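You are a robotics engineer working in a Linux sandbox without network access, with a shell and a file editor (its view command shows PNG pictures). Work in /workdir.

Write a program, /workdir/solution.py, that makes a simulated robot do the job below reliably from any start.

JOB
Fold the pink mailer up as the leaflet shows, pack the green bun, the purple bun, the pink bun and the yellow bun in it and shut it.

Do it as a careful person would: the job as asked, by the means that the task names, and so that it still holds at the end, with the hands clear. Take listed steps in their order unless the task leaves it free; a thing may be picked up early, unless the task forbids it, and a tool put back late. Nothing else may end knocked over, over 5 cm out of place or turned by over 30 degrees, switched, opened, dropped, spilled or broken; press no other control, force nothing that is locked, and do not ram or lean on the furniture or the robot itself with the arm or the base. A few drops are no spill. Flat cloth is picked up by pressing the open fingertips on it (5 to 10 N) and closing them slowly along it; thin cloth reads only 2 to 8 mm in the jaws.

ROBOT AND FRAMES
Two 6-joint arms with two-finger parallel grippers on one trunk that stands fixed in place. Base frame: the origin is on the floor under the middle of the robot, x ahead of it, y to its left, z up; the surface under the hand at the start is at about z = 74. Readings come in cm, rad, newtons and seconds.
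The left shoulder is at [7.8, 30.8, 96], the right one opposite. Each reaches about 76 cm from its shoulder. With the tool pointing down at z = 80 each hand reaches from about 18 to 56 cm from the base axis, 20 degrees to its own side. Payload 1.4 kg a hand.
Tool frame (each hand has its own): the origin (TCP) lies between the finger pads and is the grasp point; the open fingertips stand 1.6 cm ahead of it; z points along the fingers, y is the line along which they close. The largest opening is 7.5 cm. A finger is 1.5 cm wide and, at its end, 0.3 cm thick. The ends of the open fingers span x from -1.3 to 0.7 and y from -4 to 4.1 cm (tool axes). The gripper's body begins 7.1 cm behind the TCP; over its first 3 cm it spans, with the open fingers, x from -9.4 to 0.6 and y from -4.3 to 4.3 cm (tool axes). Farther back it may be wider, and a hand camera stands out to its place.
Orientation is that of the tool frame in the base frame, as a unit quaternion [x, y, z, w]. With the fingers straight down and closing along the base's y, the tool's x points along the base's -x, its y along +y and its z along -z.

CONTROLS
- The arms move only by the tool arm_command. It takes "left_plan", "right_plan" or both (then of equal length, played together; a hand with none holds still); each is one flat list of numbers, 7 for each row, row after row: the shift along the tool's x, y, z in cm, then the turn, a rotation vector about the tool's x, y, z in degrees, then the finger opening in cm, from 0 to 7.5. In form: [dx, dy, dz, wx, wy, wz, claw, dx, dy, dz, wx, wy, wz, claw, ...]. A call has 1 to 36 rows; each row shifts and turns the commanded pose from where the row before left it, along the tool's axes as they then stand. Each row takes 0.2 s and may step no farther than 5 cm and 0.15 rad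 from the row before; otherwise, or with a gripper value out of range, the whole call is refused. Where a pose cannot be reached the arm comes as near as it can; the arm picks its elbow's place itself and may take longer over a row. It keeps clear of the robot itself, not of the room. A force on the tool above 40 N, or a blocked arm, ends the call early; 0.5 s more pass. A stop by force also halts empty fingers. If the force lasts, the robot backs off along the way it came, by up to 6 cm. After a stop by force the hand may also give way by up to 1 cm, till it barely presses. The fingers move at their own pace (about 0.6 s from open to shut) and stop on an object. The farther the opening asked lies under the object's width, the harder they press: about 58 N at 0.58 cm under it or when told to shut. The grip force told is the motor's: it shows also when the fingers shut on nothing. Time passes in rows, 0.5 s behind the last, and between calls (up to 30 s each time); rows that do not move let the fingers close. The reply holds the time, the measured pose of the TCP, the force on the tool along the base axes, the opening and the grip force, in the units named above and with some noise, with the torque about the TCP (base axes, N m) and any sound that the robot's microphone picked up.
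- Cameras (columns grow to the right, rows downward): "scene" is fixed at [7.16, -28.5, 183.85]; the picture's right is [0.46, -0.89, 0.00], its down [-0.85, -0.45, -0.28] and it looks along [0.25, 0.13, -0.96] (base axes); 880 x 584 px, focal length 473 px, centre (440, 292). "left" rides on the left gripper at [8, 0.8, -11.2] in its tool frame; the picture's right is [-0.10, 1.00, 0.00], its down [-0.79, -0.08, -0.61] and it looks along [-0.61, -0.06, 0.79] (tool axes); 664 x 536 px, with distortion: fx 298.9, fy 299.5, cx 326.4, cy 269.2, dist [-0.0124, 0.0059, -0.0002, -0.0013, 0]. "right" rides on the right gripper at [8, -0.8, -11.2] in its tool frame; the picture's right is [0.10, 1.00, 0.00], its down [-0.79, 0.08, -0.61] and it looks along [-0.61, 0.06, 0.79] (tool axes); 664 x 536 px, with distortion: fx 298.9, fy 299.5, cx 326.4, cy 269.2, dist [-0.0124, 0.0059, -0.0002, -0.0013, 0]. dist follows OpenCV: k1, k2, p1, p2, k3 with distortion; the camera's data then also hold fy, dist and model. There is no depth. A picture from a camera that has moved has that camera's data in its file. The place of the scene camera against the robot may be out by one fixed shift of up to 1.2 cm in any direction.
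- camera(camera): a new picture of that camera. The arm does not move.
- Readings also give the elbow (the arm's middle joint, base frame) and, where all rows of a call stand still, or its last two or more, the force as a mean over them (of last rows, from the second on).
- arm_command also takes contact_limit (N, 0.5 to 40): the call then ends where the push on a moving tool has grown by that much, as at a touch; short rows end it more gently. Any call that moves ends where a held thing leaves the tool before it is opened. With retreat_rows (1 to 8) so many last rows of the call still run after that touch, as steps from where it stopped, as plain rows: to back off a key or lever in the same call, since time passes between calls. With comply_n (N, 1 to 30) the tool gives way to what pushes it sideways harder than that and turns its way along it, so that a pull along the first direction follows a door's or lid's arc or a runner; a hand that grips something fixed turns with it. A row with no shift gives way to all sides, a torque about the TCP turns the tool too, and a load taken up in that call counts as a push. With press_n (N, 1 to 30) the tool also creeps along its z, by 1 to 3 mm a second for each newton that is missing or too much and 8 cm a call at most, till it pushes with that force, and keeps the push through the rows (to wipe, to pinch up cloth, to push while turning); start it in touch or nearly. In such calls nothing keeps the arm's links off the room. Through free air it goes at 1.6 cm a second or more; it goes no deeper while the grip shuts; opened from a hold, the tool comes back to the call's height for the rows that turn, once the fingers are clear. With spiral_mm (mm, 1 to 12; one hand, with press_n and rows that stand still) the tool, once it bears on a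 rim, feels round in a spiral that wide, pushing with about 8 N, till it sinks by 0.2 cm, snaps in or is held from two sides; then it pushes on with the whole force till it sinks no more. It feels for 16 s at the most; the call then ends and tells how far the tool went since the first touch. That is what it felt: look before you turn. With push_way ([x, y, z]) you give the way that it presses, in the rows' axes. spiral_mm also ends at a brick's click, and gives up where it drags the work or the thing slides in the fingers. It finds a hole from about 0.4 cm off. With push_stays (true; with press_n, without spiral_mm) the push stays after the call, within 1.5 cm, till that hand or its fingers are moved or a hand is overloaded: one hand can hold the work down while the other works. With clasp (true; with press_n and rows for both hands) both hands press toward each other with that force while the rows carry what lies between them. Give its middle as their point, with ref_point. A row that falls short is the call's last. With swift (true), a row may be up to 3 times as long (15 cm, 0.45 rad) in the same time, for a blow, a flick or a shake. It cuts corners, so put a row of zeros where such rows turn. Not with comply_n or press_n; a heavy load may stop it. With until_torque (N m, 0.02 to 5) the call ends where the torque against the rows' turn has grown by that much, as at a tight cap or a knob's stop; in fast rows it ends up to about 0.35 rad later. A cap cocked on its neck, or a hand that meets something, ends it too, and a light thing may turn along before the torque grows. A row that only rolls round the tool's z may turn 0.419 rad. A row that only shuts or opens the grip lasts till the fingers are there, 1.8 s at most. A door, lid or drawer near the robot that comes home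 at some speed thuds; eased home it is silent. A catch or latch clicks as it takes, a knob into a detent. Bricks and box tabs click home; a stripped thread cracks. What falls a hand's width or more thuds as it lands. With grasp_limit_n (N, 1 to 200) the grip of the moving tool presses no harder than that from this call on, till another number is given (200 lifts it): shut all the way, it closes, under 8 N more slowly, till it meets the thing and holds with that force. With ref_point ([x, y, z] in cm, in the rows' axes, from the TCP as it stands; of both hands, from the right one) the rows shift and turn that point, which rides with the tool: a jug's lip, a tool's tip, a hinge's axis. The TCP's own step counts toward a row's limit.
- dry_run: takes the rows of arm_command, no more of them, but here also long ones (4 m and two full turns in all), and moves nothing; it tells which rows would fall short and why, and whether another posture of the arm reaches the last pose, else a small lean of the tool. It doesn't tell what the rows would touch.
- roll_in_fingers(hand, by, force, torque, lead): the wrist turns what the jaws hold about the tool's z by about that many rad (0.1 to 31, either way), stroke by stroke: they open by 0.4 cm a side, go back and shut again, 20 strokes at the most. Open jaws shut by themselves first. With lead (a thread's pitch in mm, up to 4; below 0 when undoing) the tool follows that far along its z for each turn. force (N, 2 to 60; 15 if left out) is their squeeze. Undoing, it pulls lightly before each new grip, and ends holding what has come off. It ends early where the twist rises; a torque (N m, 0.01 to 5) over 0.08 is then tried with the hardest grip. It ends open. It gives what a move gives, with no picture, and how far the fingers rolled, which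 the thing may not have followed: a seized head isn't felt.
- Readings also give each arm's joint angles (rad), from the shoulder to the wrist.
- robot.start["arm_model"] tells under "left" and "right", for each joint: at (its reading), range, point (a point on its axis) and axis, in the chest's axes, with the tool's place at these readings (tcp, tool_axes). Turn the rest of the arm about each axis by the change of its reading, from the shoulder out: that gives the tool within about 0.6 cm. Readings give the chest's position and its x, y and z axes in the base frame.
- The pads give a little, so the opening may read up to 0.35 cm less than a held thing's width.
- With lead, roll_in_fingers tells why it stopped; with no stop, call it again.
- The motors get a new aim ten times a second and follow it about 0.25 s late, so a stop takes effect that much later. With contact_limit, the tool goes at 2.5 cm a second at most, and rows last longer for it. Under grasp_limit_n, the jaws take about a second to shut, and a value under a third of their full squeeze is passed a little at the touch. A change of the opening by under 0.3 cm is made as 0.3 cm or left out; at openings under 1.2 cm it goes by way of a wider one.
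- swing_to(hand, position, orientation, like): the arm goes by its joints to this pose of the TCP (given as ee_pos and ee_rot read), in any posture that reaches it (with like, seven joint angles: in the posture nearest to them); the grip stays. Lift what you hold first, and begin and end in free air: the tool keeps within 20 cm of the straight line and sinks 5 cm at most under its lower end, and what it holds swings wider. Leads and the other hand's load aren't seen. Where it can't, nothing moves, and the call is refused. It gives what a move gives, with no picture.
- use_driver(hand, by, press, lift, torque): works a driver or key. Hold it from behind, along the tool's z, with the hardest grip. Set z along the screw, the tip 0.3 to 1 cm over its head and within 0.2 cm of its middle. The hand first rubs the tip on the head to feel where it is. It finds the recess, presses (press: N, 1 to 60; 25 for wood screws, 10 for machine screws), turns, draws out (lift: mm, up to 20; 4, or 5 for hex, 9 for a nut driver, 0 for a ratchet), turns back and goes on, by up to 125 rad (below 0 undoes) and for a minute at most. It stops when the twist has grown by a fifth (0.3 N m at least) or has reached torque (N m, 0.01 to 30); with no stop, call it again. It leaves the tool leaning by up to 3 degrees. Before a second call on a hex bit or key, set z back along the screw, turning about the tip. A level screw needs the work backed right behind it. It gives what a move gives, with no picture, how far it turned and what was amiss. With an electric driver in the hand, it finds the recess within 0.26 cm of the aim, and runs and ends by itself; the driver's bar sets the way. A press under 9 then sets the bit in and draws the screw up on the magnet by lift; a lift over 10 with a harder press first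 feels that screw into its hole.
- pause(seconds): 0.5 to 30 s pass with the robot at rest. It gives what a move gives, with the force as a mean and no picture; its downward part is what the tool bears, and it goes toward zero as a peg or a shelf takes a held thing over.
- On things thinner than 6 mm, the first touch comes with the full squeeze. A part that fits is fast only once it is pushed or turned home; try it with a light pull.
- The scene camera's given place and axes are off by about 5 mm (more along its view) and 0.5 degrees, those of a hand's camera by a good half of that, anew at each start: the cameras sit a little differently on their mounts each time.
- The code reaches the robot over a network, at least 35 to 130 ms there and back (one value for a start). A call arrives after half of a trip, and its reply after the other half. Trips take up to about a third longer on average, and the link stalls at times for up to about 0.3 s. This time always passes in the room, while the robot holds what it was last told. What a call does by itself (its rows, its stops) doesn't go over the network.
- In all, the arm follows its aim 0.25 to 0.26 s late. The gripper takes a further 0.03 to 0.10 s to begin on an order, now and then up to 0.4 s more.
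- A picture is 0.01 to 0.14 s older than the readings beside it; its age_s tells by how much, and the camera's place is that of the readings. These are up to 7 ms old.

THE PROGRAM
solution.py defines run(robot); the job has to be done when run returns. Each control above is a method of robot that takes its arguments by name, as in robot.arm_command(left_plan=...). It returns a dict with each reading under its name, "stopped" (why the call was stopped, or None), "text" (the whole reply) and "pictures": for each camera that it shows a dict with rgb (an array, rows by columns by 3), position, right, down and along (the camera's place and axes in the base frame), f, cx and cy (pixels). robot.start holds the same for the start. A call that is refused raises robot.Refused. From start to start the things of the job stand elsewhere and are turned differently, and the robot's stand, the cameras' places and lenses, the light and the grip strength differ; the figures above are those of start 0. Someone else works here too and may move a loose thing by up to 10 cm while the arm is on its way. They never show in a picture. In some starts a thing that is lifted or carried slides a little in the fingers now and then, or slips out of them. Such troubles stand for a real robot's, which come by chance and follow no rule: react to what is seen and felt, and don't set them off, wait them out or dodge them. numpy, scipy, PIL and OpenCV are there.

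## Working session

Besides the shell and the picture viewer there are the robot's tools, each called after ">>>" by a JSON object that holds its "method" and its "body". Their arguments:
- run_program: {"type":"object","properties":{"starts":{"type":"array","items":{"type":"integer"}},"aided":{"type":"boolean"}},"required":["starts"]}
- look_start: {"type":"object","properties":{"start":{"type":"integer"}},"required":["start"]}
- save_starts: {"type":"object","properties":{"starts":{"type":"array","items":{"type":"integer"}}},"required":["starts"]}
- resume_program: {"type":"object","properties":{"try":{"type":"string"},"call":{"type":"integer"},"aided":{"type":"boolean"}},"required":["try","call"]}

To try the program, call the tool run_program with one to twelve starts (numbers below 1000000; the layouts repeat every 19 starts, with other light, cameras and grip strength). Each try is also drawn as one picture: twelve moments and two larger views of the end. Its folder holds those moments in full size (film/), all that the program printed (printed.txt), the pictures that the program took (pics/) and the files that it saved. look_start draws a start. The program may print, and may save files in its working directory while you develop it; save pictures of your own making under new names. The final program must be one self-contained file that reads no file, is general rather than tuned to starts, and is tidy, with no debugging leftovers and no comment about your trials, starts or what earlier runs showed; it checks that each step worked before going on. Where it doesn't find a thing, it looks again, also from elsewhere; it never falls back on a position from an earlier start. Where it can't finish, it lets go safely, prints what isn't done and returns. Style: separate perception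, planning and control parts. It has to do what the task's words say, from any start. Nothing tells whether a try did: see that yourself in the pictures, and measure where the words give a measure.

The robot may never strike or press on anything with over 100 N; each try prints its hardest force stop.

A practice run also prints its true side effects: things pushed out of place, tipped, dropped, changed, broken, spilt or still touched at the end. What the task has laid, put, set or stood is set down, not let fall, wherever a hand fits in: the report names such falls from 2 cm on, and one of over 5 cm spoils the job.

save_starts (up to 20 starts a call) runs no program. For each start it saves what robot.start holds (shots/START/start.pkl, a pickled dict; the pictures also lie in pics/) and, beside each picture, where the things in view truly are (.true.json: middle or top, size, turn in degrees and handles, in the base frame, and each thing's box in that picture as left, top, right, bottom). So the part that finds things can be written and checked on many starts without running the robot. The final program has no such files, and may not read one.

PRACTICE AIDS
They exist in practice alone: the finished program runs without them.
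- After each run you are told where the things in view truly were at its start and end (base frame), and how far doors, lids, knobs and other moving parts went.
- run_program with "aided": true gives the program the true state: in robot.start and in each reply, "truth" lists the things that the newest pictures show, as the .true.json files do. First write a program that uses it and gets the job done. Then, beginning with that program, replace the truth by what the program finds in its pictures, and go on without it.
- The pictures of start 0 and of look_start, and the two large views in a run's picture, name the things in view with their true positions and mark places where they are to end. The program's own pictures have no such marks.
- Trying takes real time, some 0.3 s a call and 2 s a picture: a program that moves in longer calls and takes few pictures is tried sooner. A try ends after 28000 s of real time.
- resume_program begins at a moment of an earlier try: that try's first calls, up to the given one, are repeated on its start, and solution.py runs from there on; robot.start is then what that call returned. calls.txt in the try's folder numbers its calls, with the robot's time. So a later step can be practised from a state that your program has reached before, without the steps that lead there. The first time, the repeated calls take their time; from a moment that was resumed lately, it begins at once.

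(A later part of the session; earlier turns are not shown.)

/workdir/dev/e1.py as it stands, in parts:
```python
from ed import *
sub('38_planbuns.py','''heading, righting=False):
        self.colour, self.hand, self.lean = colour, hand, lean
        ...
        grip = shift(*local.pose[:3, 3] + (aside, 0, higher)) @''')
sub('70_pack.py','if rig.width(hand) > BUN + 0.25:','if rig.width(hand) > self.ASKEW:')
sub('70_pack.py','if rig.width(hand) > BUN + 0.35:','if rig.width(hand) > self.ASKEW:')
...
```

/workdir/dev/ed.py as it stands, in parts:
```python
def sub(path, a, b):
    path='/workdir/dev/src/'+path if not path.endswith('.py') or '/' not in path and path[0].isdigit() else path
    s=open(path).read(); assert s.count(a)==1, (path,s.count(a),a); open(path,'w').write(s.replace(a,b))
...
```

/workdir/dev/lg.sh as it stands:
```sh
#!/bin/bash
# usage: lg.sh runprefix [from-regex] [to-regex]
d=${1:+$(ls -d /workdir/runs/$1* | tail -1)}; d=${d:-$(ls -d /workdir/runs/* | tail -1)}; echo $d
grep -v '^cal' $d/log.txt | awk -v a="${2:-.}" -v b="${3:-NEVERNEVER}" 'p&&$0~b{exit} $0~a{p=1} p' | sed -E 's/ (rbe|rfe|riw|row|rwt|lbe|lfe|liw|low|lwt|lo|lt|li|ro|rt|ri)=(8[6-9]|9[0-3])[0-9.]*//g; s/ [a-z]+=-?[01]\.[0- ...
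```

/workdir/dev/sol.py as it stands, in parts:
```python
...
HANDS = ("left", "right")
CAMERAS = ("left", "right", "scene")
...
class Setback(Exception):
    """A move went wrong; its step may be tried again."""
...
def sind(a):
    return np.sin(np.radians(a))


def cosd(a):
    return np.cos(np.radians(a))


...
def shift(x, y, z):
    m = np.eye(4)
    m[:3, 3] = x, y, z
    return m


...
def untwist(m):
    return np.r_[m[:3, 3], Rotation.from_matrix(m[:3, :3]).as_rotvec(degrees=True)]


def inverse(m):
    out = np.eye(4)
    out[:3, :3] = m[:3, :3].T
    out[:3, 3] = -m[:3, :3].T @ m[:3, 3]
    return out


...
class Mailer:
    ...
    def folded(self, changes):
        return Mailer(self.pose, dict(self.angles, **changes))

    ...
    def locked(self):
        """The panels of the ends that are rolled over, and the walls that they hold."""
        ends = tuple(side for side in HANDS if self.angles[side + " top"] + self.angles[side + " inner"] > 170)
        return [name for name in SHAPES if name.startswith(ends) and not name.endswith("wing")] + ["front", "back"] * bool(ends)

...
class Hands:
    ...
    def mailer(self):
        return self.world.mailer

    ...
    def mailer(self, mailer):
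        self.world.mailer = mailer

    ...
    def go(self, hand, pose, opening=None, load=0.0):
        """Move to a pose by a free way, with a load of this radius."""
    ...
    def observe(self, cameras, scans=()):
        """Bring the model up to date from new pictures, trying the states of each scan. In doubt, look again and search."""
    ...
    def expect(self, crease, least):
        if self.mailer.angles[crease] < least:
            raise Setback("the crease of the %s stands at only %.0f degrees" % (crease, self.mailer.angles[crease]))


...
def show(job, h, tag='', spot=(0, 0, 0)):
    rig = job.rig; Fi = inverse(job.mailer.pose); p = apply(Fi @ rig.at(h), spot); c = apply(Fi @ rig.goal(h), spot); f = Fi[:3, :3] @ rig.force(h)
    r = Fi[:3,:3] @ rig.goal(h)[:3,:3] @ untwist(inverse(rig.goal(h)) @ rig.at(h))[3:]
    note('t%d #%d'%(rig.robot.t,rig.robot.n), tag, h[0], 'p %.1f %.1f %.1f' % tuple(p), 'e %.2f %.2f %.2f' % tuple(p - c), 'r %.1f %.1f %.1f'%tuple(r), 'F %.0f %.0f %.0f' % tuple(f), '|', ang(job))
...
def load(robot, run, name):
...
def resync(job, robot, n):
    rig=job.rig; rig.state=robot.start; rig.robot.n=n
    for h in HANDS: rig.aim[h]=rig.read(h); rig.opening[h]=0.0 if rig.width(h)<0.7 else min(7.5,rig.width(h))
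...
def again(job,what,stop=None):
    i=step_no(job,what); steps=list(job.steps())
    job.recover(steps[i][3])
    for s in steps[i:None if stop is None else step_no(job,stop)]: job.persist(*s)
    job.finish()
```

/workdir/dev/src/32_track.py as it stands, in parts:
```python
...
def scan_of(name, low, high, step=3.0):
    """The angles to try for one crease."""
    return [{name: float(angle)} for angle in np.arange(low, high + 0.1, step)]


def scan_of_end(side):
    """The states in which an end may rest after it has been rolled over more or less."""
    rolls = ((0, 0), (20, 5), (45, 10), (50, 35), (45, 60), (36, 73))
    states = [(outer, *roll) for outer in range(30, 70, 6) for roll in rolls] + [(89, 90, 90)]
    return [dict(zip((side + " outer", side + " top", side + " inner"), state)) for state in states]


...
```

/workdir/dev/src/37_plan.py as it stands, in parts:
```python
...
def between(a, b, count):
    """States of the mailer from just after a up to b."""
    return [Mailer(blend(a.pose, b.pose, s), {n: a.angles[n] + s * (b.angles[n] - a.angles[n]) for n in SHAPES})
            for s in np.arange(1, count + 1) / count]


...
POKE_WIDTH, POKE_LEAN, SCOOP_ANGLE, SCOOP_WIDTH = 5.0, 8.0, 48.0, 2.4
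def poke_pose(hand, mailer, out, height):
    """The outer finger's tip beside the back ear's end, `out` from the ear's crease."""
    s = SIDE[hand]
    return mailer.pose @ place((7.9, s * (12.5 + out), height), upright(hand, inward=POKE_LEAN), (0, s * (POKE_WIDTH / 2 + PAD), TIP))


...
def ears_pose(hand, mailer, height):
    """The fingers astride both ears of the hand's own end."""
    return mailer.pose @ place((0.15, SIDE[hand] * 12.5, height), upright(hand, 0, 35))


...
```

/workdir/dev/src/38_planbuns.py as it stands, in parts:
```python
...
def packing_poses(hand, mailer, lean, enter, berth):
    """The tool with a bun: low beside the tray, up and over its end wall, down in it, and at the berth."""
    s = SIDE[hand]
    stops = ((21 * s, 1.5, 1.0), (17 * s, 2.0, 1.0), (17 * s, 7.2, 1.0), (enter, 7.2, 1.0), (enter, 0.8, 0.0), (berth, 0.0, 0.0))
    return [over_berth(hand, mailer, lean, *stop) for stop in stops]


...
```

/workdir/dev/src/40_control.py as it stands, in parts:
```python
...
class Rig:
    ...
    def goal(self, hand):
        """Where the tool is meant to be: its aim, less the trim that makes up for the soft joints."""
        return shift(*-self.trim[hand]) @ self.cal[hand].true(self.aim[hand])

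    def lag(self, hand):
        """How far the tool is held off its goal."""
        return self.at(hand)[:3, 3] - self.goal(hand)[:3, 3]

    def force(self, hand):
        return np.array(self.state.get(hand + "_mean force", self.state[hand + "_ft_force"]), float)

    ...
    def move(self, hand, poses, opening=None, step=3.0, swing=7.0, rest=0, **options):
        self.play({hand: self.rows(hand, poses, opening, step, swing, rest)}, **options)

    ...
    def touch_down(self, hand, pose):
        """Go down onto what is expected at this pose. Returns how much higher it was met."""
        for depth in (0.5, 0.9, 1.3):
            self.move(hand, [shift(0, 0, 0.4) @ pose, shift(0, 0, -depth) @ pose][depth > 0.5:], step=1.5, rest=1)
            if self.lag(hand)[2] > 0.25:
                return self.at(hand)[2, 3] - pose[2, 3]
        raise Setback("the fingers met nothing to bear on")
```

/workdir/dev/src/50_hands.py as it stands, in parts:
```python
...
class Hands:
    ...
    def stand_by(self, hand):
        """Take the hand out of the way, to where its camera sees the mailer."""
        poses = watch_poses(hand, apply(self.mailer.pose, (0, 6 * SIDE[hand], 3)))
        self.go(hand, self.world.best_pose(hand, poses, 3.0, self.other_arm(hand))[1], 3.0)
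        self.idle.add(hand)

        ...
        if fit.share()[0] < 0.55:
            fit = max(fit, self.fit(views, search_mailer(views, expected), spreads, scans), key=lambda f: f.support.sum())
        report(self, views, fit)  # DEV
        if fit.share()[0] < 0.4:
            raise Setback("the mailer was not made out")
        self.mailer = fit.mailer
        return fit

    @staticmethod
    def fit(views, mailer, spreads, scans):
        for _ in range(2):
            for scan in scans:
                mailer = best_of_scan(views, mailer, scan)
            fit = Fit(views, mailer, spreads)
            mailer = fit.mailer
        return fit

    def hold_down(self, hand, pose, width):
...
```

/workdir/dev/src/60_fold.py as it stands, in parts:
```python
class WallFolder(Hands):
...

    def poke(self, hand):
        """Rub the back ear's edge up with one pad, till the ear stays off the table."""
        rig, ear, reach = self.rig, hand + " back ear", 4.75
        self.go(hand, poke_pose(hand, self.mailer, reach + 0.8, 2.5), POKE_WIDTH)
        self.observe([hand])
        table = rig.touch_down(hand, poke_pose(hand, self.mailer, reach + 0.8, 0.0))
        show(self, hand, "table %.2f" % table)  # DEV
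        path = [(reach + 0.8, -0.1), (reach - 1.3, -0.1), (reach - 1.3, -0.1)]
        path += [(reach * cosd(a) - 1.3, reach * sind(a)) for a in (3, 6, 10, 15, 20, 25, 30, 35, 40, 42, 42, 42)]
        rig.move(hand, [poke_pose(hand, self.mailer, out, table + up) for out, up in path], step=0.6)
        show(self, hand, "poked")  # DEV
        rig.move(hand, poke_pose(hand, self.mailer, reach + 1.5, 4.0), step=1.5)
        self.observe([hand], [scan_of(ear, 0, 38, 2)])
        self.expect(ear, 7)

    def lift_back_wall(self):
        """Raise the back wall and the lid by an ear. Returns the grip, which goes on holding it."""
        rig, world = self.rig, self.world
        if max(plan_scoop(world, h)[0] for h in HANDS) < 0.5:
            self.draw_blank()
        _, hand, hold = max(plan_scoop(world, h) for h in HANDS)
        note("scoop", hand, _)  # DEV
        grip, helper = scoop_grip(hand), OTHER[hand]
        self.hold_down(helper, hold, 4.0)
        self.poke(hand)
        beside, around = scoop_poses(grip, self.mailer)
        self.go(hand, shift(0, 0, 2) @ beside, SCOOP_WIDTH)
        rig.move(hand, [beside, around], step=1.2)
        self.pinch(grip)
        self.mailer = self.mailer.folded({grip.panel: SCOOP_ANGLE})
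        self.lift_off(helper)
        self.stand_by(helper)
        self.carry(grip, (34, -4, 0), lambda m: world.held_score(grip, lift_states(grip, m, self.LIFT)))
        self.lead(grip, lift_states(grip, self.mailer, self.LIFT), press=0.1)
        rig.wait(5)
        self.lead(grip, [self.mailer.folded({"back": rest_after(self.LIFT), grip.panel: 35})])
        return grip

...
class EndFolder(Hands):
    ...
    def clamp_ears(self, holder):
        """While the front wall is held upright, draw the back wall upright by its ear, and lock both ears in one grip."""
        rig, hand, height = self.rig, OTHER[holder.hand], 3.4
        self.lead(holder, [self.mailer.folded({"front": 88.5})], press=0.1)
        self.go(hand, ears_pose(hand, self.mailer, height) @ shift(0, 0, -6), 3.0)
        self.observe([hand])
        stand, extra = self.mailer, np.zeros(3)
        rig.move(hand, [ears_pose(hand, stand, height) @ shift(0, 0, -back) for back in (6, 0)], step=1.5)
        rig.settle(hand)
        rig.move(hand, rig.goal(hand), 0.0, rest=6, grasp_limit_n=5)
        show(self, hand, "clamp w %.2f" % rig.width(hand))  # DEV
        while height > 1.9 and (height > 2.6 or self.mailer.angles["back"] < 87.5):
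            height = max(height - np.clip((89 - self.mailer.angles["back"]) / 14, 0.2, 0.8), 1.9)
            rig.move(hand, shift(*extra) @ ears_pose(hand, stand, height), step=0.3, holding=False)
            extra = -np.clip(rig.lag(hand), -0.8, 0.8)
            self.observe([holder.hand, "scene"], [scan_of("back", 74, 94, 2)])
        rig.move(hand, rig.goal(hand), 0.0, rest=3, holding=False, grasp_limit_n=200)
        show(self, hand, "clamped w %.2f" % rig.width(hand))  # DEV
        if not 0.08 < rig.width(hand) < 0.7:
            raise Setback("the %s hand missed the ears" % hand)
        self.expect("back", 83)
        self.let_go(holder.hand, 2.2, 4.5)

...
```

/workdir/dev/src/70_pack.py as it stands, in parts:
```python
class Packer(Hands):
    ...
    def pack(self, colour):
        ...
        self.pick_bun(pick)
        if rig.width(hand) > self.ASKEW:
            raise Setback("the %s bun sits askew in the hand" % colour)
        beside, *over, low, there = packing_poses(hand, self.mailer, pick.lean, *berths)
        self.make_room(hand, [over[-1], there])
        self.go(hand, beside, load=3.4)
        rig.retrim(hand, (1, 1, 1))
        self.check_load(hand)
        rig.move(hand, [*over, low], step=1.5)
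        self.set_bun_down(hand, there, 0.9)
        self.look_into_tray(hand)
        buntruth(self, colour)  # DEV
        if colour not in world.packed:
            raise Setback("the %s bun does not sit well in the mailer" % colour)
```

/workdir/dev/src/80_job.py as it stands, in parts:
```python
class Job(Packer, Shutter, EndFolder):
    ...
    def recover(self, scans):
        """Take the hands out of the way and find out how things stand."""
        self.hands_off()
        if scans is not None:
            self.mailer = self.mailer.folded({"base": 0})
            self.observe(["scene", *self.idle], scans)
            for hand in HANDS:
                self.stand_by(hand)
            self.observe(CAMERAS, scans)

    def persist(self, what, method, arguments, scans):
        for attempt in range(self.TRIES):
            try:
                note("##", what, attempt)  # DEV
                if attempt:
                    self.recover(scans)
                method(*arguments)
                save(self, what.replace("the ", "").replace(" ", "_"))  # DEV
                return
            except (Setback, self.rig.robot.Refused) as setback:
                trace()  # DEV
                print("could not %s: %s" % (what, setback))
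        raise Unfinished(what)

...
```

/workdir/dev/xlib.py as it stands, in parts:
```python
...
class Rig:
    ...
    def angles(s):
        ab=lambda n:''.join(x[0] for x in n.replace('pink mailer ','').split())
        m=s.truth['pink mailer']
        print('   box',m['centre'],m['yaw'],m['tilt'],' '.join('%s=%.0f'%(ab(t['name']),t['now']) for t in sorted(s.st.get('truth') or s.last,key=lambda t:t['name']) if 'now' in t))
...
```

```bash
cd /workdir/dev; . ./env.sh; python3 - <<'E'
from ed import *
between('60_fold.py','''        while height > 1.9 and (height > 2.6''','''        rig.move(hand, rig.goal(hand), 0.0, rest=3, holding=False, grasp_limit_n=200)''','''        for _ in range(8):
            short = 89 - self.mailer.angles["back"]
            if height <= 2.6 and -0.8 < short < 1.5 or height <= 1.9 and short > 0:
                break
            height = max(height - (np.clip(short / 14, 0.2, 0.8) if short > -0.8 or height > 2.6 else -0.2), 1.9)
            rig.move(hand, shift(*extra * (short > 0)) @ ears_pose(hand, stand, height), step=0.3, holding=False)
            extra = -np.clip(rig.lag(hand), -0.8, 0.8)
            self.observe([holder.hand, "scene"], [scan_of("back", 74, 94, 2)])
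''')
between('60_fold.py','''    def poke(self, hand):''','''    def lift_back_wall(self):''','''    def poke(self, hand):
        """Rub the back ear's edge up with one pad, till the ear stays off the table."""
        rig, ear, reach = self.rig, hand + " back ear", 4.75
        for push in (1.3, 1.8):
            if self.mailer.angles[ear] < 7:
                self.go(hand, poke_pose(hand, self.mailer, reach + 0.8, 2.5), POKE_WIDTH)
                self.observe([hand])
                table = rig.touch_down(hand, poke_pose(hand, self.mailer, reach + 0.8, 0.0))
                show(self, hand, "table %.2f" % table)  # DEV
                path = [(reach + 0.8, -0.1), (reach - push, -0.1), (reach - push, -0.1)]
                path += [(reach * cosd(a) - push, reach * sind(a)) for a in (3, 6, 10, 15, 20, 25, 30, 35, 40, 42, 42, 42)]
                rig.move(hand, [poke_pose(hand, self.mailer, out, table + up) for out, up in path], step=0.6)
                show(self, hand, "poked")  # DEV
                rig.move(hand, poke_pose(hand, self.mailer, reach + 1.5, 4.0), step=1.5)
                self.observe([hand], [scan_of(ear, 0, 38, 2)])
        self.expect(ear, 7)

''')
sub('40_control.py','''        for depth in (0.5, 0.9, 1.3):
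            self.move(hand, [shift(0, 0, 0.4) @ pose, shift(0, 0, -depth) @ pose][depth > 0.5:], step=1.5, rest=1)
            if self.lag(hand)[2] > 0.25:''','''        for depth in (0.35, 0.65, 0.95, 1.3):
            self.move(hand, [shift(0, 0, 0.4) @ pose, shift(0, 0, -depth) @ pose][depth > 0.5:], step=1.5, rest=1)
            if self.lag(hand)[2] > 0.25 or self.force(hand)[2] > 12:''')
sub('38_planbuns.py','(17 * s, 7.2, 1.0), (enter, 7.2, 1.0)','(17 * s, 9.0, 1.0), (enter, 9.0, 1.0)')
sub('32_track.py','''def scan_of_end(side):''','''def scan_of_lid(mailer):
    """The states of the back wall and of a lid that may have been bent backward."""
    backs = [mailer.angles["back"]] if mailer.locked() else range(0, 105, 4)
    return [{"back": float(back), "lid": float(lid)} for back in backs for lid in (0, -12, -24, -36) if back + lid >= 0]


def scan_of_end(side):''')
E
grep -n "poke\|scoop" src/37_plan.py | head; sed -n '/^def plan_scoop/,/^def lift_states/p' src/37_plan.py
```

```text
37:def scoop_grip(hand):
174:def poke_pose(hand, mailer, out, height):
180:def scoop_poses(grip, mailer):
193:def plan_scoop(world, hand):
194:    """The room that this hand has for scooping its back ear up, and the pose in which the other holds the blank meanwhile."""
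196:    beside, around = scoop_poses(scoop_grip(hand), mailer)
197:    poses = (poke_pose(hand, mailer, 5.5, 2.5), poke_pose(hand, mailer, 5.5, 0), shift(0, 0, 2) @ beside, around)
200:                                  world.arm(hand, poke_pose(hand, mailer, 3, 0), 5.0), touching=True)
def plan_scoop(world, hand):
    """The room that this hand has for scooping its back ear up, and the pose in which the other holds the blank meanwhile."""
    mailer, helper = world.mailer, OTHER[hand]
    beside, around = scoop_poses(scoop_grip(hand), mailer)
    poses = (poke_pose(hand, mailer, 5.5, 2.5), poke_pose(hand, mailer, 5.5, 0), shift(0, 0, 2) @ beside, around)
    room = min(world.hand_score(hand, mailer, pose, POKE_WIDTH, touching=True) for pose in poses)
    score, hold = world.best_pose(helper, pressing_poses(helper, mailer, [(7.9, y * SIDE[helper]) for y in (7, 3)]), 4.0,
                                  world.arm(hand, poke_pose(hand, mailer, 3, 0), 5.0), touching=True)
    return min(room, score) + 0.01 * SIDE[hand] * yaw_of(mailer.pose), hand, hold


def lift_states(grip, mailer, peak):
```

```bash
cd /workdir/dev; . ./env.sh; python3 - <<'E'
from ed import *
between('60_fold.py','''        for _ in range(8):
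            short = 89''','''            rig.move(hand, shift(*extra * (short > 0))''','''        for _ in range(8):
            short = 89 - self.mailer.angles["back"]
            if height > 2.6 or (height > 1.9 and short > 1.5):
                height = max(height - np.clip(short / 14, 0.2, 0.8), 1.9)
            elif short < -0.8:
                height, extra = height + 0.2, np.zeros(3)
            else:
                break
''')
sub('60_fold.py','shift(*extra * (short > 0))','shift(*extra)')
sub('60_fold.py','''draw the back wall upright by its ear, and lock both ears in one grip."""''','''draw the back wall upright by its ear, and lock both ears in one grip.

        Drawn past upright, it would bring the lid's wing into the way of the end flap.
        """''')
between('60_fold.py','''        for push in (1.3, 1.8):''','''        self.expect(ear, 7)''','''        for push in (1.3, 1.8):
            self.go(hand, poke_pose(hand, self.mailer, reach + 0.8, 2.5), POKE_WIDTH)
            self.observe([hand])
            table = rig.touch_down(hand, poke_pose(hand, self.mailer, reach + 0.8, 0.0))
            show(self, hand, "table %.2f" % table)  # DEV
            path = [(reach + 0.8, -0.1), (reach - push, -0.1), (reach - push, -0.1)]
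            path += [(reach * cosd(a) - push, reach * sind(a)) for a in (3, 6, 10, 15, 20, 25, 30, 35, 40, 42, 42, 42)]
            rig.move(hand, [poke_pose(hand, self.mailer, out, table + up) for out, up in path], step=0.6)
            show(self, hand, "poked")  # DEV
            rig.move(hand, poke_pose(hand, self.mailer, reach + 1.5, 4.0), step=1.5)
            self.observe([hand], [scan_of(ear, 0, 38, 2)])
            if self.mailer.angles[ear] >= 7:
                break
''')
sub('50_hands.py','''    @staticmethod
    def fit(''','''    def confirm(self, cameras):
        """Check that the mailer still stands where it did."""
        before = self.mailer
        moved = untwist(inverse(before.pose) @ self.observe(cameras).mailer.pose)
        if np.linalg.norm(moved[:2]) > 1.2 or abs(moved[5]) > 5:
            raise Setback("the mailer was moved")
        self.mailer = before

    @staticmethod
    def fit(''')
sub('70_pack.py','''        rig.move(hand, [*over, low], step=1.5)
''','''        rig.move(hand, over, step=1.5)
        self.confirm([hand])
        rig.move(hand, low, step=1.5)
''')
between('80_job.py','''        if scans is not None:
            self.mailer''','''    def persist(''','''        if scans is not None:
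            self.mailer = self.mailer.folded({"base": 0})
            if self.mailer.angles["lid"] < 8:
                scans = [scan_of_lid(self.mailer), *scans]
            with contextlib.suppress(Setback):
                self.observe(["scene", *self.idle], scans)
            for hand in HANDS:
                self.stand_by(hand)
            self.observe(CAMERAS, scans)

''')
E
cat > x_a.py <<'E'
@guarded
def run(robot):
    job=load(robot,'083_start35','held_right'); resync(job,robot,314); job.idle=set(); job.grips={}
    again(job,'lock the right end','pack the green')
E
./build.sh x_a.py
```

```text
(no output)
```

>>> {"method": "resume_program", "body": {"try": "083_start35", "call": 314, "aided": true}}

```text
start 35: the program ran to its end; ended at 1055 s after 325 calls; force stops 1, the hardest at 48 N; side effects: bun mailer left front ear is still touched; bun mailer left back ear is still touched; bun mailer left side is still touched; picture: runs/085_start35/film.png
truly, at the start (base frame, cm): pink mailer middle [36.0, 8.3, 74.1], turned -73.0 degrees; green bun middle [36.2, 39.8, 76.0], turned 33.0 degrees; pink mailer inside top [36.4, 8.5, 74.3], turned -73.0 degrees; purple bun middle [52.9, 37.8, 76.0], turned -112.0 degrees; pink bun middle [51.1, -30.8, 76.0], turned 21.0 degrees; yellow bun middle [29.3, -25.6, 76.0], turned -26.0 degrees; pink mailer left outer wall middle [31.5, 23.7, 74.1], turned to -0.0 degrees (shut 90.0, open 0.0); pink mailer left wall top middle [30.5, 27.0, 74.1], turned to -0.0 degrees (shut 90.0, open 0.0); pink mailer right front ear middle [32.4, -8.1, 74.1], turned to -0.0 degrees (shut 90.0, open 0.0); pink mailer left inner wall middle [29.5, 30.3, 74.1], turned to -0.0 degrees (shut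 90.0, open 0.0); pink mailer left front ear middle [24.0, 20.2, 74.1], turned to -0.0 degrees (shut 90.0, open 0.0); pink mailer left back ear middle [39.6, 24.8, 74.1], turned to 0.0 degrees (shut 90.0, open 0.0); pink mailer front wall middle [28.1, 6.0, 74.1], turned to 0.0 degrees (shut 90.0, open 0.0); pink mailer right outer wall middle [40.6, -7.0, 74.1], turned to -0.0 degrees (shut 90.0, open 0.0); pink mailer right wall top middle [41.6, -10.3, 74.1], turned to -0.0 degrees (shut 90.0, open 0.0); pink mailer right inner wall middle [42.5, -13.6, 74.1], turned to -0.0 degrees (shut 90.0, open 0.0)
truly, at the end (base frame, cm): pink mailer middle [38.1, 2.2, 74.2], turned -91.0 degrees; green bun middle [37.9, 46.4, 76.0], turned 38.0 degrees; pink mailer inside top [38.5, 2.2, 74.3], turned -91.0 degrees; purple bun middle [48.6, 48.9, 76.0], turned -90.0 degrees; pink bun middle [48.7, -48.2, 76.0], turned 0.0 degrees; pink mailer left front ear middle [35.5, 14.7, 77.2], turned to 89.7 degrees (shut 90.0, open 0.0); pink mailer left outer wall middle [38.4, 17.7, 75.7], turned to 30.2 degrees (shut 90.0, open 0.0); pink mailer left back ear middle [41.3, 14.6, 77.2], turned to 89.7 degrees (shut 90.0, open 0.0); pink mailer left wall top middle [38.5, 20.8, 77.5], turned to 0.7 degrees (shut 90.0, open 0.0); pink mailer right front ear middle [34.9, -10.4, 77.3], turned to 87.2 degrees (shut 90.0, open 0.0); pink mailer right inner wall middle [37.8, -12.2, 81.6], turned to 35.1 degrees (shut 90.0, open 0.0); pink mailer left inner wall middle [38.6, 23.7, 79.2], turned to 0.7 degrees (shut 90.0, open 0.0); pink mailer right wall top middle [37.7, -14.7, 79.4], turned to 56.3 degrees (shut 90.0, open 0.0); pink mailer right outer wall middle [37.8, -12.7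, 76.7], turned to 49.2 degrees (shut 90.0, open 0.0); pink mailer right back ear middle [40.7, -10.5, 77.3], turned to 86.1 degrees (shut 90.0, open 0.0); pink mailer front wall middle [33.0, 2.3, 77.3], turned to 90.1 degrees (shut 90.0, open 0.0)
truly, parts that move: pink mailer left outer wall turns from 90 (shut) to 0 (open) degrees: -0 at the start, -0 to 87 on the way, 30.2 at the end; pink mailer left wall top turns from 90 (shut) to 0 (open) degrees: -0 at the start, -0 to 7.4 on the way, 0.7 at the end; pink mailer right front ear turns from 90 (shut) to 0 (open) degrees: -0 at the start, -1.1 to 153.9 on the way, 87.2 at the end; pink mailer left inner wall turns from 90 (shut) to 0 (open) degrees: -0 at the start, -0 to 6.6 on the way, 0.7 at the end; pink mailer left front ear turns from 90 (shut) to 0 (open) degrees: -0 at the start, -11.8 to 153.3 on the way, 89.7 at the end; pink mailer left back ear turns from 90 (shut) to 0 (open) degrees: 0 at the start, 0 to 152.3 on the way, 89.7 at the end; pink mailer front wall turns from 90 (shut) to 0 (open) degrees: 0 at the start, 0 to 137.9 on the way, 90.1 at the end; pink mailer right outer wall turns from 90 (shut) to 0 (open) degrees: -0 at the start, -0 to 90.5 on the way, 49.2 at the end
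could not lock the right end: the crease of the back stands at only 76 degrees
could not lock the right end: the inner wall did not come home
could not lock the right end: no free way for the right hand
could not lock the right end: no free way for the right hand
could not lock the right end: no free way for the right hand
could not lock the right end: no free way for the right hand
could not lock the right end: no free way for the right hand
could not lock the right end: no free way for the right hand
could not lock the right end: no free way for the right hand
could not lock the right end: no free way for the right hand
```

```bash
cd /workdir/dev; W=240 ./lg.sh 085_start35 | head -90; ls ../runs/085_start35 | grep fit | tr '\n' ' '
```

```text
/workdir/runs/085_start35
t516 #317 see s 39.36 4.15 -0.9 moved [ 0.03  2.45 -0.15] share 0.49/157 f=75 b=76 l=-24 lo=43 ro=43 | (38.4 5.2 0) lfe=115.7 low=30.3 riw=-3.9 row=85.1 rwt=35.3
t525 #322 see lrs 39.29 6.12 -2.9 moved [-0.1   1.96 -1.99] share 0.61/871 f=82 b=75 l=-24 lo=33 ro=50 rt=24 ri=6 | (38.2 6.3 -3) low=31.9 riw=-3.2 rlw=12.8 row=49.4 rwt=32.8
## lock the right end 0
t532 #324 see r 39.45 6.00 -2.8 moved [ 0.16 -0.11  0.07] share 0.63/92 f=79 b=75 l=-24 lo=33 ro=49 rt=25 ri=7 | (38.2 6.3 -3) bw=75.1 fw=80.1 l=-23.8 riw=-3.2 rlw=12.8 row=49.4 rwt=32.8
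t537 #327 pinch 0.22 r p -5.9 -9.4 4.8 e 0.15 -0.08 -0.14 F -0 -0 2 | (38.2 6.3 -3) bw=74.7 fw=81.1 l=-23.6 riw=-3.2 rlw=12.8 row=49.3 rwt=32.8
t538 #328 led w 0.22 r p -5.2 -9.2 4.9 e 0.17 0.11 -0.15 F -1 -1 1 | (38.2 6.6 -3) bw=74.0 fw=89.1 l=-23.4 riw=-3.2 rlw=12.8 row=49.2 rwt=32.8
stand [39.45  6.   -2.79] [35.45 -2.   18.21] 1.50
t540 #329 led w 0.22 r p -4.4 -9.0 4.9 e 0.96 0.26 -0.25 F 2 1 4 | (34.7 -0.8 19 tilt1) bw=73.6 fw=88.4 l=-23.3 riw=-3.2 rlw=12.8 row=49.2 rwt=32.8
t541 #330 led w 0.22 r p -5.1 -9.3 4.8 e 0.24 0.01 0.04 F -2 2 13 | (34.8 -0.8 19 tilt1) bw=73.6 fw=89.7 l=-23.3 riw=-3.2 rlw=12.8 row=49.2 rwt=32.8
t546 #332 see l 35.59 -1.75 19.6 moved [-0.58 -0.07  0.88] share 0.49/192 f=90 b=73 l=-23 lfe=94 lo=31 ro=46 rt=24 ri=7 | (34.8 -0.8 19 tilt1) bw=73.6 fw=89.7 riw=-3.2 row=49.2 rwt=32.8
t550 #335 pinch 0.21 l p 11.1 15.2 10.8 e 0.18 -0.16 0.06 F -0 -0 0 | (34.8 -0.8 19 tilt1) fw=90.2 riw=-3.2 row=49.2 rwt=32.8
  !! call 336 ['the right forearm leant on something, up to 4 N']
t553 #336 led w 0.21 l p 3.8 15.7 12.4 e -0.33 0.29 0.03 F 3 -1 -1 | (34.2 -0.8 22 tilt3) fw=92.7 llw=2.4 riw=-3.2 row=49.2 rwt=32.8
t558 #338 led w 0.21 l p 5.9 15.5 12.5 e -0.22 0.14 0.13 F -1 -2 -2 | (34.6 -0.8 20 tilt3) fw=92.7 riw=-3.2 row=49.1 rwt=32.8
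t563 #341 see l 35.87 -1.21 20.3 moved [0.45 0.41 0.71] share 0.54/276 f=92 b=69 lo=33 ro=49 rt=25 ri=8 | (34.7 -0.8 20) bw=77.9 fw=89.7 l=-13.9 riw=-3.2 rlw=12.8 row=49.0 rwt=32.8
t565 #342 led w 0.22 r p -5.1 -9.5 4.8 e 0.18 -0.18 -0.25 F -1 0 3 | (34.6 -0.9 20) bw=77.9 fw=89.8 l=-13.9 riw=-3.2 rlw=12.8 row=49.0 rwt=32.8
stand [39  2 -3] [39.  2.  0.] 1.50
t567 #343 led w 0.22 r p -5.2 -9.1 4.9 e 0.16 0.20 -0.21 F -2 -1 1 | (37.5 2.7 1 tilt1) bw=75.1 fw=89.9 l=-14.9 riw=-3.2 rlw=12.9 row=48.8 rwt=32.8
t568 #344 led w 0.22 r p -5.1 -9.2 4.8 e 0.21 0.06 0.00 F -1 -5 9 | (37.6 2.9 1) bw=74.6 fw=90.2 l=-14.9 riw=-3.2 rlw=12.9 row=48.8 rwt=32.8
t569 #345 led w 0.22 r p -5.0 -9.3 4.8 e 0.27 0.02 -0.14 F -2 -1 2 | (37.6 2.9 1) bw=74.5 fw=90.4 l=-14.9 riw=-3.2 rlw=12.9 row=48.8 rwt=32.8
t573 #347 see l 38.79 2.67 1.1 moved [0.03 0.22 0.11] share 0.55/169 f=92 b=64 lo=32 ro=49 rt=25 ri=8 | (37.6 2.9 1) fw=90.5 low=31.9 riw=-3.2 row=48.8 rwt=32.8
t580 #351 clamp w 0.28 l p 0.2 12.5 3.4 e 0.06 -0.02 -0.04 F 0 0 0 | (37.6 2.9 1) fw=90.5 low=31.9 riw=-3.3 row=48.8 rwt=32.8
t582 #354 see rs 38.61 2.67 1.0 moved [-0.18  0.01 -0.09] share 0.54/221 f=91 b=71 lo=31 ro=49 rt=25 ri=8 | (37.8 2.9 1) fw=90.4 low=31.9 riw=-3.3 row=48.8 rwt=32.8
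t585 #357 see rs 38.64 2.62 1.4 moved [ 0.03 -0.06  0.38] share 0.52/202 f=90 b=76 lo=31 ro=49 rt=25 ri=8 | (37.8 2.9 1) fw=90.4 low=31.7 riw=-3.3 row=48.8 rwt=32.8
t588 #358 clamped w 0.22 l p 0.5 12.5 2.1 e 0.27 -0.03 0.31 F -3 2 6 | (37.8 2.9 0) fw=90.4 low=31.7 riw=-3.3 row=48.8 rwt=32.8
XX Setback('the crease of the back stands at only 76 degrees') lock_end:2427 clamp_ears:2360 expect:2117
## lock the right end 1
t592 #361 see s 38.77 3.23 -0.3 moved [ 0.14  0.61 -1.74] share 0.65/153 f=106 b=78 l=-18 lo=30 ro=68 rt=21 ri=6 | (37.9 2.9 1) fw=81.7 low=29.7 riw=-3.3 row=48.6 rwt=32.8
t599 #366 see lrs 38.96 2.69 0.5 moved [ 0.19 -0.53  0.85] share 0.60/876 f=83 b=77 l=-17 lo=30 ro=49 rt=23 ri=6 | (37.9 2.9 1) low=29.7 riw=-3.3 rlw=12.9 row=48.6 rwt=32.8
t607 #368 see r 39.13 2.56 0.6 moved [ 0.16 -0.13  0.11] share 0.56/90 f=81 b=77 l=-17 lo=30 ro=49 rt=24 ri=6 | (37.9 2.9 1) bw=76.7 fw=81.7 l=-15.4 riw=-3.3 rlw=12.9 row=48.6 rwt=32.8
t611 #371 pinch 0.22 r p -5.7 -9.2 4.9 e 0.22 0.06 -0.04 F 0 1 2 | (37.9 2.9 1) bw=76.3 fw=82.4 l=-15.5 riw=-3.3 rlw=12.9 row=48.6 rwt=32.8
t612 #372 led w 0.22 r p -5.1 -9.2 5.0 e 0.24 0.12 -0.08 F -1 -2 3 | (37.9 3.0 1) bw=75.6 fw=89.3 l=-15.5 riw=-3.3 rlw=12.9 row=48.6 rwt=32.8
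stand [39  2 -3] [39.  2.  0.] 1.50
t614 #373 led w 0.22 r p -4.9 -8.9 5.0 e 0.40 0.37 -0.09 F 1 2 2 | (37.9 2.8 1 tilt1) bw=75.2 fw=89.1 l=-15.5 riw=-3.3 rlw=12.9 row=48.6 rwt=32.7
t615 #374 led w 0.22 r p -5.1 -9.2 4.9 e 0.18 0.10 0.12 F -1 -1 12 | (37.9 2.8 1) bw=75.2 fw=89.3 l=-15.5 riw=-3.3 rlw=12.9 row=48.6 rwt=32.7
t616 #375 led w 0.22 r p -5.1 -9.2 4.9 e 0.18 0.14 -0.07 F -2 -2 6 | (37.9 2.8 1) bw=75.2 fw=90.0 l=-15.5 riw=-3.3 rlw=12.9 row=48.6 rwt=32.7
t620 #377 see l 39.02 2.50 0.7 moved [-0.1   0.16  0.28] share 0.62/160 f=91 b=76 l=-18 lo=30 ro=49 rt=24 ri=6 | (37.9 2.8 1) fw=90.1 low=29.8 riw=-3.3 row=48.6 rwt=32.7
t626 #380 clamp w 0.23 l p 0.3 12.3 3.3 e 0.15 -0.19 -0.08 F -0 1 0 | (37.9 2.8 1) fw=90.2 low=29.8 riw=-3.3 row=48.6 rwt=32.7
t627 #383 see rs 39.54 2.64 -0.8 moved [ 0.53  0.13 -1.5 ] share 0.63/214 f=89 b=78 l=-16 lo=30 ro=53 rt=24 ri=6 | (38.2 2.6 0) fw=90.0 low=29.9 riw=-3.3 row=48.6 rwt=32.7
t630 #386 see rs 39.51 2.75 -0.7 moved [-0.04  0.11  0.1 ] share 0.66/187 f=87 b=89 l=-15 lo=30 ro=52 rt=24 ri=6 | (38.2 2.6 -1) fw=90.0 low=29.9 riw=-3.3 row=48.6 rwt=32.7
t632 #387 clamped w 0.22 l p -0.4 12.1 1.9 e 0.89 -0.41 0.31 F -4 1 12 | (38.2 2.6 -1) fw=90.0 low=29.9 riw=-3.3 row=48.6 rwt=32.7
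== checkpoint held_right call 388 t 634.70 (38.2 2.6 -1) fw=90.0 low=29.9 riw=-3.3 row=48.6 rwt=32.7
t639 #390 see r 39.42 2.36 -0.5 moved [-0.08 -0.39  0.23] share 0.68/106 f=92 b=89 l=-16 lo=30 ro=49 rt=23 ri=5 | (38.2 2.6 -1) bw=89.8 fw=90.1 low=29.9 riw=-3.3 row=48.6 rwt=32.7
t649 #393 rolled w 2.56 r p -1.4 -9.2 4.1 e 0.11 2.51 1.15 F -2 6 12 | (38.3 2.6 -1) bw=89.8 fw=90.1 low=29.9 riw=58.1 rwt=98.5
t653 #394 squeezed w 0.00 r p -1.9 -10.8 4.4 e -0.35 1.67 0.19 F 0 4 -1 | (38.2 2.6 -1) fw=90.1 low=29.9 riw=61.7 rlw=12.9 rwt=97.9
t655 #395 squeezed w 0.00 r p -2.0 -11.0 4.7 e -0.49 1.47 0.24 F 0 3 -1 | (38.2 2.6 -1) fw=90.1 low=29.9 riw=62.9 rlw=12.9 rwt=97.9
t657 #396 squeezed w 0.00 r p -2.1 -11.1 5.0 e -0.57 1.38 0.25 F 1 2 -1 | (38.2 2.5 -1) fw=90.1 low=29.9 riw=63.3 rlw=12.9 rwt=97.7
XX Setback('the inner wall did not come home') lock_end:2432 roll_end:2388
## lock the right end 2
t661 #399 see s 38.48 2.14 0.8 moved [-0.94 -0.23  1.3 ] share 0.61/152 f=76 b=85 l=-22 lo=31 ro=35 rt=40 ri=76 | (36.9 1.2 2) lfe=74.0 low=30.7 rbe=85.3 riw=40.3 rlw=13.0 row=71.6 rwt=69.6
t670 #404 see lrs 37.99 0.91 1.5 moved [-0.5  -1.22  0.64] share 0.59/843 f=83 b=78 l=-17 lfe=80 lo=31 ro=51 rt=44 ri=59 | (36.9 1.1 2) lfe=74.0 low=30.8 riw=35.6 rlw=13.0 row=51.3 rwt=57.2
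t677 #406 see r 38.06 0.87 1.6 moved [ 0.07 -0.04  0.1 ] share 0.63/95 f=81 b=79 l=-18 lfe=81 lo=31 ro=51 rt=40 ri=54 | (36.9 1.1 2) bw=77.7 fw=81.6 l=-15.9 rbe=84.8 riw=35.6 rlw=13.0 row=51.3 rwt=57.2
t682 #409 pinch 0.22 r p -5.8 -9.2 5.0 e 0.07 0.06 -0.01 F 0 -0 0 | (36.7 1.1 2) bw=77.2 fw=82.5 lfe=74.0 l=-15.9 rbe=84.8 riw=35.6 rlw=13.0 row=51.2 rwt=57.1
t683 #410 led w 0.22 r p -5.2 -9.2 5.0 e 0.13 0.09 -0.01 F -2 -2 2 | (36.8 1.2 2) bw=75.8 fw=88.8 lfe=81.0 l=-15.9 rbe=84.8 riw=35.6 rlw=13.0 row=51.1 rwt=57.1
stand [39  2 -3] [39.  2.  0.] 1.50
t685 #411 led w 0.22 r p -5.2 -9.1 5.1 e 0.11 0.17 -0.05 F -1 -1 1 | (37.7 2.3 1 tilt1) bw=75.2 fw=88.8 lfe=81.2 l=-15.9 rbe=84.8 riw=35.6 rlw=13.0 row=51.1 rwt=57.1
t685 #412 led w 0.22 r p -5.1 -9.1 4.9 e 0.23 0.21 0.17 F -0 -3 8 | (37.8 2.4 1) bw=74.8 fw=89.5 lfe=81.4 l=-15.9 rbe=84.8 riw=35.6 rlw=13.0 row=51.1 rwt=57.1
t686 #413 led w 0.22 r p -5.0 -9.1 5.0 e 0.23 0.19 0.01 F 0 -2 3 | (37.8 2.4 1) bw=74.7 fw=89.5 lfe=81.5 l=-15.9 rbe=84.8 riw=35.6 rlw=13.0 row=51.1 rwt=57.0
t689 #415 see l 38.94 2.13 0.8 moved [ 0.07 -0.01  0.2 ] share 0.65/153 f=91 b=77 l=-19 lfe=82 lo=27 ro=51 rt=39 ri=53 | (37.8 2.4 1) fw=89.6 lfe=81.7 low=26.8 rbe=84.8 riw=35.6 row=51.1 rwt=57.0
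t696 #419 clamp w 0.28 l p 0.2 12.5 3.3 e 0.02 -0.04 -0.06 F 0 0 -0 | (37.8 2.4 1) fw=89.6 low=29.4 rbe=84.8 riw=35.6 row=51.1 rwt=57.0
t697 #422 see rs 39.17 2.26 -0.1 moved [ 0.23  0.13 -0.9 ] share 0.65/235 f=88 b=79 l=-17 lfe=83 lo=29 ro=51 rt=40 ri=53 | (37.9 2.4 0) fw=89.6 low=29.5 rbe=84.8 riw=35.6 row=51.1 rwt=57.0
t700 #425 see rs 39.23 2.25 -0.2 moved [ 0.06 -0.01 -0.13] share 0.66/208 f=92 b=88 l=-15 lfe=83 lo=29 ro=50 rt=40 ri=54 | (38.0 2.4 0) fw=89.7 low=29.5 rbe=85.6 riw=35.6 row=50.5 rwt=57.0
t702 #426 clamped w 0.22 l p -0.3 12.4 1.9 e 0.11 0.07 0.30 F -8 1 18 | (38.0 2.4 0) fw=89.8 low=29.5 rbe=85.8 riw=35.6 row=50.5 rwt=57.0
== checkpoint held_right call 427 t 704.60 (38.0 2.4 0) fw=89.8 low=29.5 rbe=85.9 riw=35.5 row=50.5 rwt=57.0
no way right -27.86 {'table': 0.87, 'stand': 0.15, 'hand': 3.05, 'arm': 6.85863876850228, 'other arm': 26.842655229091296} {'table': 7.60, 'stand': 8.02, 'hand': 1.00, 'arm': 8.225459540746298, 'other arm': 4.30717925341391}
XX Setback('no free way for the right hand') lock_end:2432 roll_end:2376 go:1952
## lock the right end 3
t709 #430 see s 39.04 3.16 -1.8 moved [-0.2   0.91 -1.63] share 0.63/160 f=91 b=78 l=-18 lfe=83 lo=29 ro=60 rt=35 ri=72 | (38.0 3.0 -1) fw=81.7 low=29.5 rbe=85.9 riw=35.5 row=50.3 rwt=56.9
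t716 #435 see lrs 39.14 2.72 -1.0 moved [ 0.12 -0.43  0.86] share 0.59/874 f=84 b=78 l=-17 lo=30 ro=51 rt=45 ri=59 | (38.0 3.0 -1) rbe=85.9 riw=35.5 rlw=13.0 row=50.3 rwt=56.9
t723 #437 see r 39.14 2.71 -0.9 moved [-0.   -0.01  0.13] share 0.60/98 f=81 b=78 l=-18 lo=30 ro=51 rt=40 ri=54 | (38.0 3.0 -1) bw=77.8 fw=81.7 l=-15.8 rbe=85.9 riw=35.5 rlw=13.0 row=50.3 rwt=56.9
t727 #440 pinch 0.22 r p -5.8 -9.3 4.9 e 0.14 -0.03 -0.11 F 0 -0 2 | (37.8 3.0 -1) bw=77.4 fw=82.7 l=-15.8 rbe=85.9 riw=35.5 rlw=13.0 row=50.3 rwt=56.9
t728 #441 led w 0.22 r p -5.2 -9.1 4.9 e 0.12 0.19 -0.12 F -1 -1 1 | (37.9 3.2 -1) bw=75.9 fw=88.9 l=-15.8 rbe=85.9 riw=35.5 rlw=13.0 row=50.3 rwt=56.9
stand [39  2 -3] [39.  2.  0.] 1.50
t730 #442 led w 0.22 r p -5.2 -8.9 4.9 e 0.15 0.40 -0.21 F 1 2 2 | (37.7 2.7 0) bw=75.4 fw=89.3 l=-15.8 rbe=85.9 riw=35.5 rlw=13.0 row=50.3 rwt=56.9
t731 #443 led w 0.22 r p -5.3 -9.0 4.8 e 0.03 0.26 0.07 F -2 -2 9 | (37.7 2.7 0) bw=75.4 fw=89.4 l=-15.8 rbe=85.9 riw=35.5 rlw=13.0 row=50.3 rwt=56.9
t732 #444 led w 0.22 r p -5.2 -9.1 4.9 e 0.06 0.22 -0.09 F -1 -1 5 | (37.7 2.7 0) bw=75.4 fw=90.0 l=-15.8 rbe=85.9 riw=35.5 rlw=13.0 row=50.3 rwt=56.9
t736 #446 see l 38.86 2.47 0.3 moved [-0.17  0.26  0.31] share 0.63/161 f=91 b=76 l=-18 lo=30 ro=50 rt=39 ri=53 | (37.7 2.7 0) fw=90.0 low=29.8 rbe=85.9 riw=35.4 row=50.3 rwt=56.9
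t743 #450 clamp w 0.28 l p 0.2 12.4 3.3 e 0.09 -0.12 -0.07 F -0 0 0 | (37.7 2.7 0) fw=90.1 low=29.8 rbe=85.8 riw=35.4 row=50.3 rwt=56.9
t744 #453 see rs 39.10 2.51 -0.5 moved [ 0.24  0.04 -0.78] share 0.65/223 f=92 b=82 l=-16 lo=29 ro=49 rt=40 ri=54 | (37.8 2.7 0) fw=90.1 low=29.9 rbe=85.8 riw=35.4 row=50.3 rwt=56.9
t746 #456 see rs 39.11 2.55 -0.6 moved [ 0.01  0.04 -0.1 ] share 0.67/211 f=92 b=88 l=-15 lo=29 ro=49 rt=40 ri=53 | (37.8 2.7 0) fw=90.1 low=29.8 rbe=85.8 riw=35.4 row=50.2 rwt=56.9
t749 #457 clamped w 0.22 l p -0.3 12.4 2.1 e -0.03 -0.09 0.06 F -3 1 10 | (37.8 2.7 0) fw=90.2 low=29.8 rbe=85.8 riw=35.4 row=50.2 rwt=56.8
== checkpoint held_right call 458 t 751.20 (37.8 2.7 0) fw=90.2 low=29.8 rbe=85.8 riw=35.4 row=50.2 rwt=56.8
no way right -35.55 {'table': 0.66, 'stand': -0.24, 'hand': 3.06, 'arm': 6.921377749889158, 'other arm': 27.128448558123136} {'table': 7.60, 'stand': 8.07, 'hand': 0.79, 'arm': 8.014026333346143, 'other arm': 4.562838572847875}
XX Setback('no free way for the right hand') lock_end:2432 roll_end:2376 go:1952
## lock the right end 4
t755 #461 see s 38.85 3.46 -2.0 moved [-0.27  0.9  -1.34] share 0.57/171 f=86 b=78 l=-18 lo=29 ro=42 rt=54 ri=68 | (37.8 3.3 -1) fw=81.7 low=29.8 rbe=85.8 riw=35.4 row=50.1 rwt=56.8
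t765 #466 see lrs 38.92 3.02 -1.0 moved [ 0.09 -0.43  0.95] share 0.58/874 f=84 b=77 l=-16 lo=30 rfe=85 ro=50 rt=45 ri=59 | (37.8 3.3 -1) low=29.8 riw=35.4 rlw=13.0 row=50.1 rwt=56.8
t773 #468 see r 38.95 3.01 -0.9 moved [ 0.03 -0.01  0.11] share 0.62/91 f=81 b=78 l=-17 lo=30 ro=50 rt=40 ri=53 | (37.8 3.3 -1) bw=77.7 fw=81.7 l=-15.8 rbe=85.8 riw=35.4 rlw=13.0 row=50.1 rwt=56.8
t778 #471 pinch 0.22 r p -5.7 -9.2 5.0 e 0.17 0.09 -0.03 F -0 -1 1 | (37.7 3.3 -1) bw=77.6 fw=83.0 l=-15.9 rbe=85.8 riw=35.4 rlw=13.0 row=50.0 rwt=56.8
fit_317_scene.jpg fit_322_left.jpg fit_322_right.jpg fit_322_scene.jpg fit_324_right.jpg fit_332_left.jpg fit_341_left.jpg fit_347_left.jpg fit_354_right.jpg fit_354_scene.jpg fit_357_right.jpg fit_357_scene.jpg fit_361_scene.jpg fit_366_left.jpg fit_366_right.jpg fit_366_scene.jpg fit_368_right.jpg fit_377_left.jpg fit_383_right.jpg fit_383_scene.jpg fit_386_right.jpg fit_386_scene.jpg fit_390_right.jpg fit_399_scene.jpg fit_404_left.jpg fit_404_right.jpg fit_404_scene.jpg fit_406_right.jpg fit_415_left.jpg fit_422_right.jpg fit_422_scene.jpg fit_425_right.jpg fit_425_scene.jpg fit_430_scene.jpg fit_435_left.jpg fit_435_right.jpg fit_435_scene.jpg fit_437_right.jpg fit_446_left.jpg fit_453_right.jpg fit_453_scene.jpg fit_456_right.jpg fit_456_scene.jpg fit_461_scene.jpg fit_466_left.jpg fit_466_right.jpg fit_466_scene.jpg fit_468_right.jpg fit_477_left.jpg fit_483_right.jpg fit_483_scene.jpg fit_486_right.jpg fit_486_scene.jpg fit_491_scene.jpg fit_496_left.jpg fit_496_right.jpg fit_496_scene.jpg fit_498_right.jpg fit_507_left.jpg fit_513_right.jpg fit_513_scene.jpg fit_516_right.jpg fit_516_scene.jpg fit_521_scene.jpg fit_526_left.jpg fit_526_right.jpg fit_526_scene.jpg fit_528_right.jpg fit_537_left.jpg fit_544_right.jpg fit_544_scene.jpg fit_547_right.jpg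 fit_547_scene.jpg fit_552_scene.jpg fit_557_left.jpg fit_557_right.jpg fit_557_scene.jpg fit_559_right.jpg fit_568_left.jpg fit_574_right.jpg fit_574_scene.jpg fit_577_right.jpg fit_577_scene.jpg fit_582_scene.jpg fit_587_left.jpg fit_587_right.jpg fit_587_scene.jpg fit_589_right.jpg fit_598_left.jpg fit_604_right.jpg fit_604_scene.jpg fit_607_right.jpg fit_607_scene.jpg fit_612_scene.jpg fit_617_left.jpg fit_617_right.jpg fit_617_scene.jpg fit_619_right.jpg fit_628_left.jpg fit_634_right.jpg fit_634_scene.jpg fit_637_right.jpg fit_637_scene.jpg 
```

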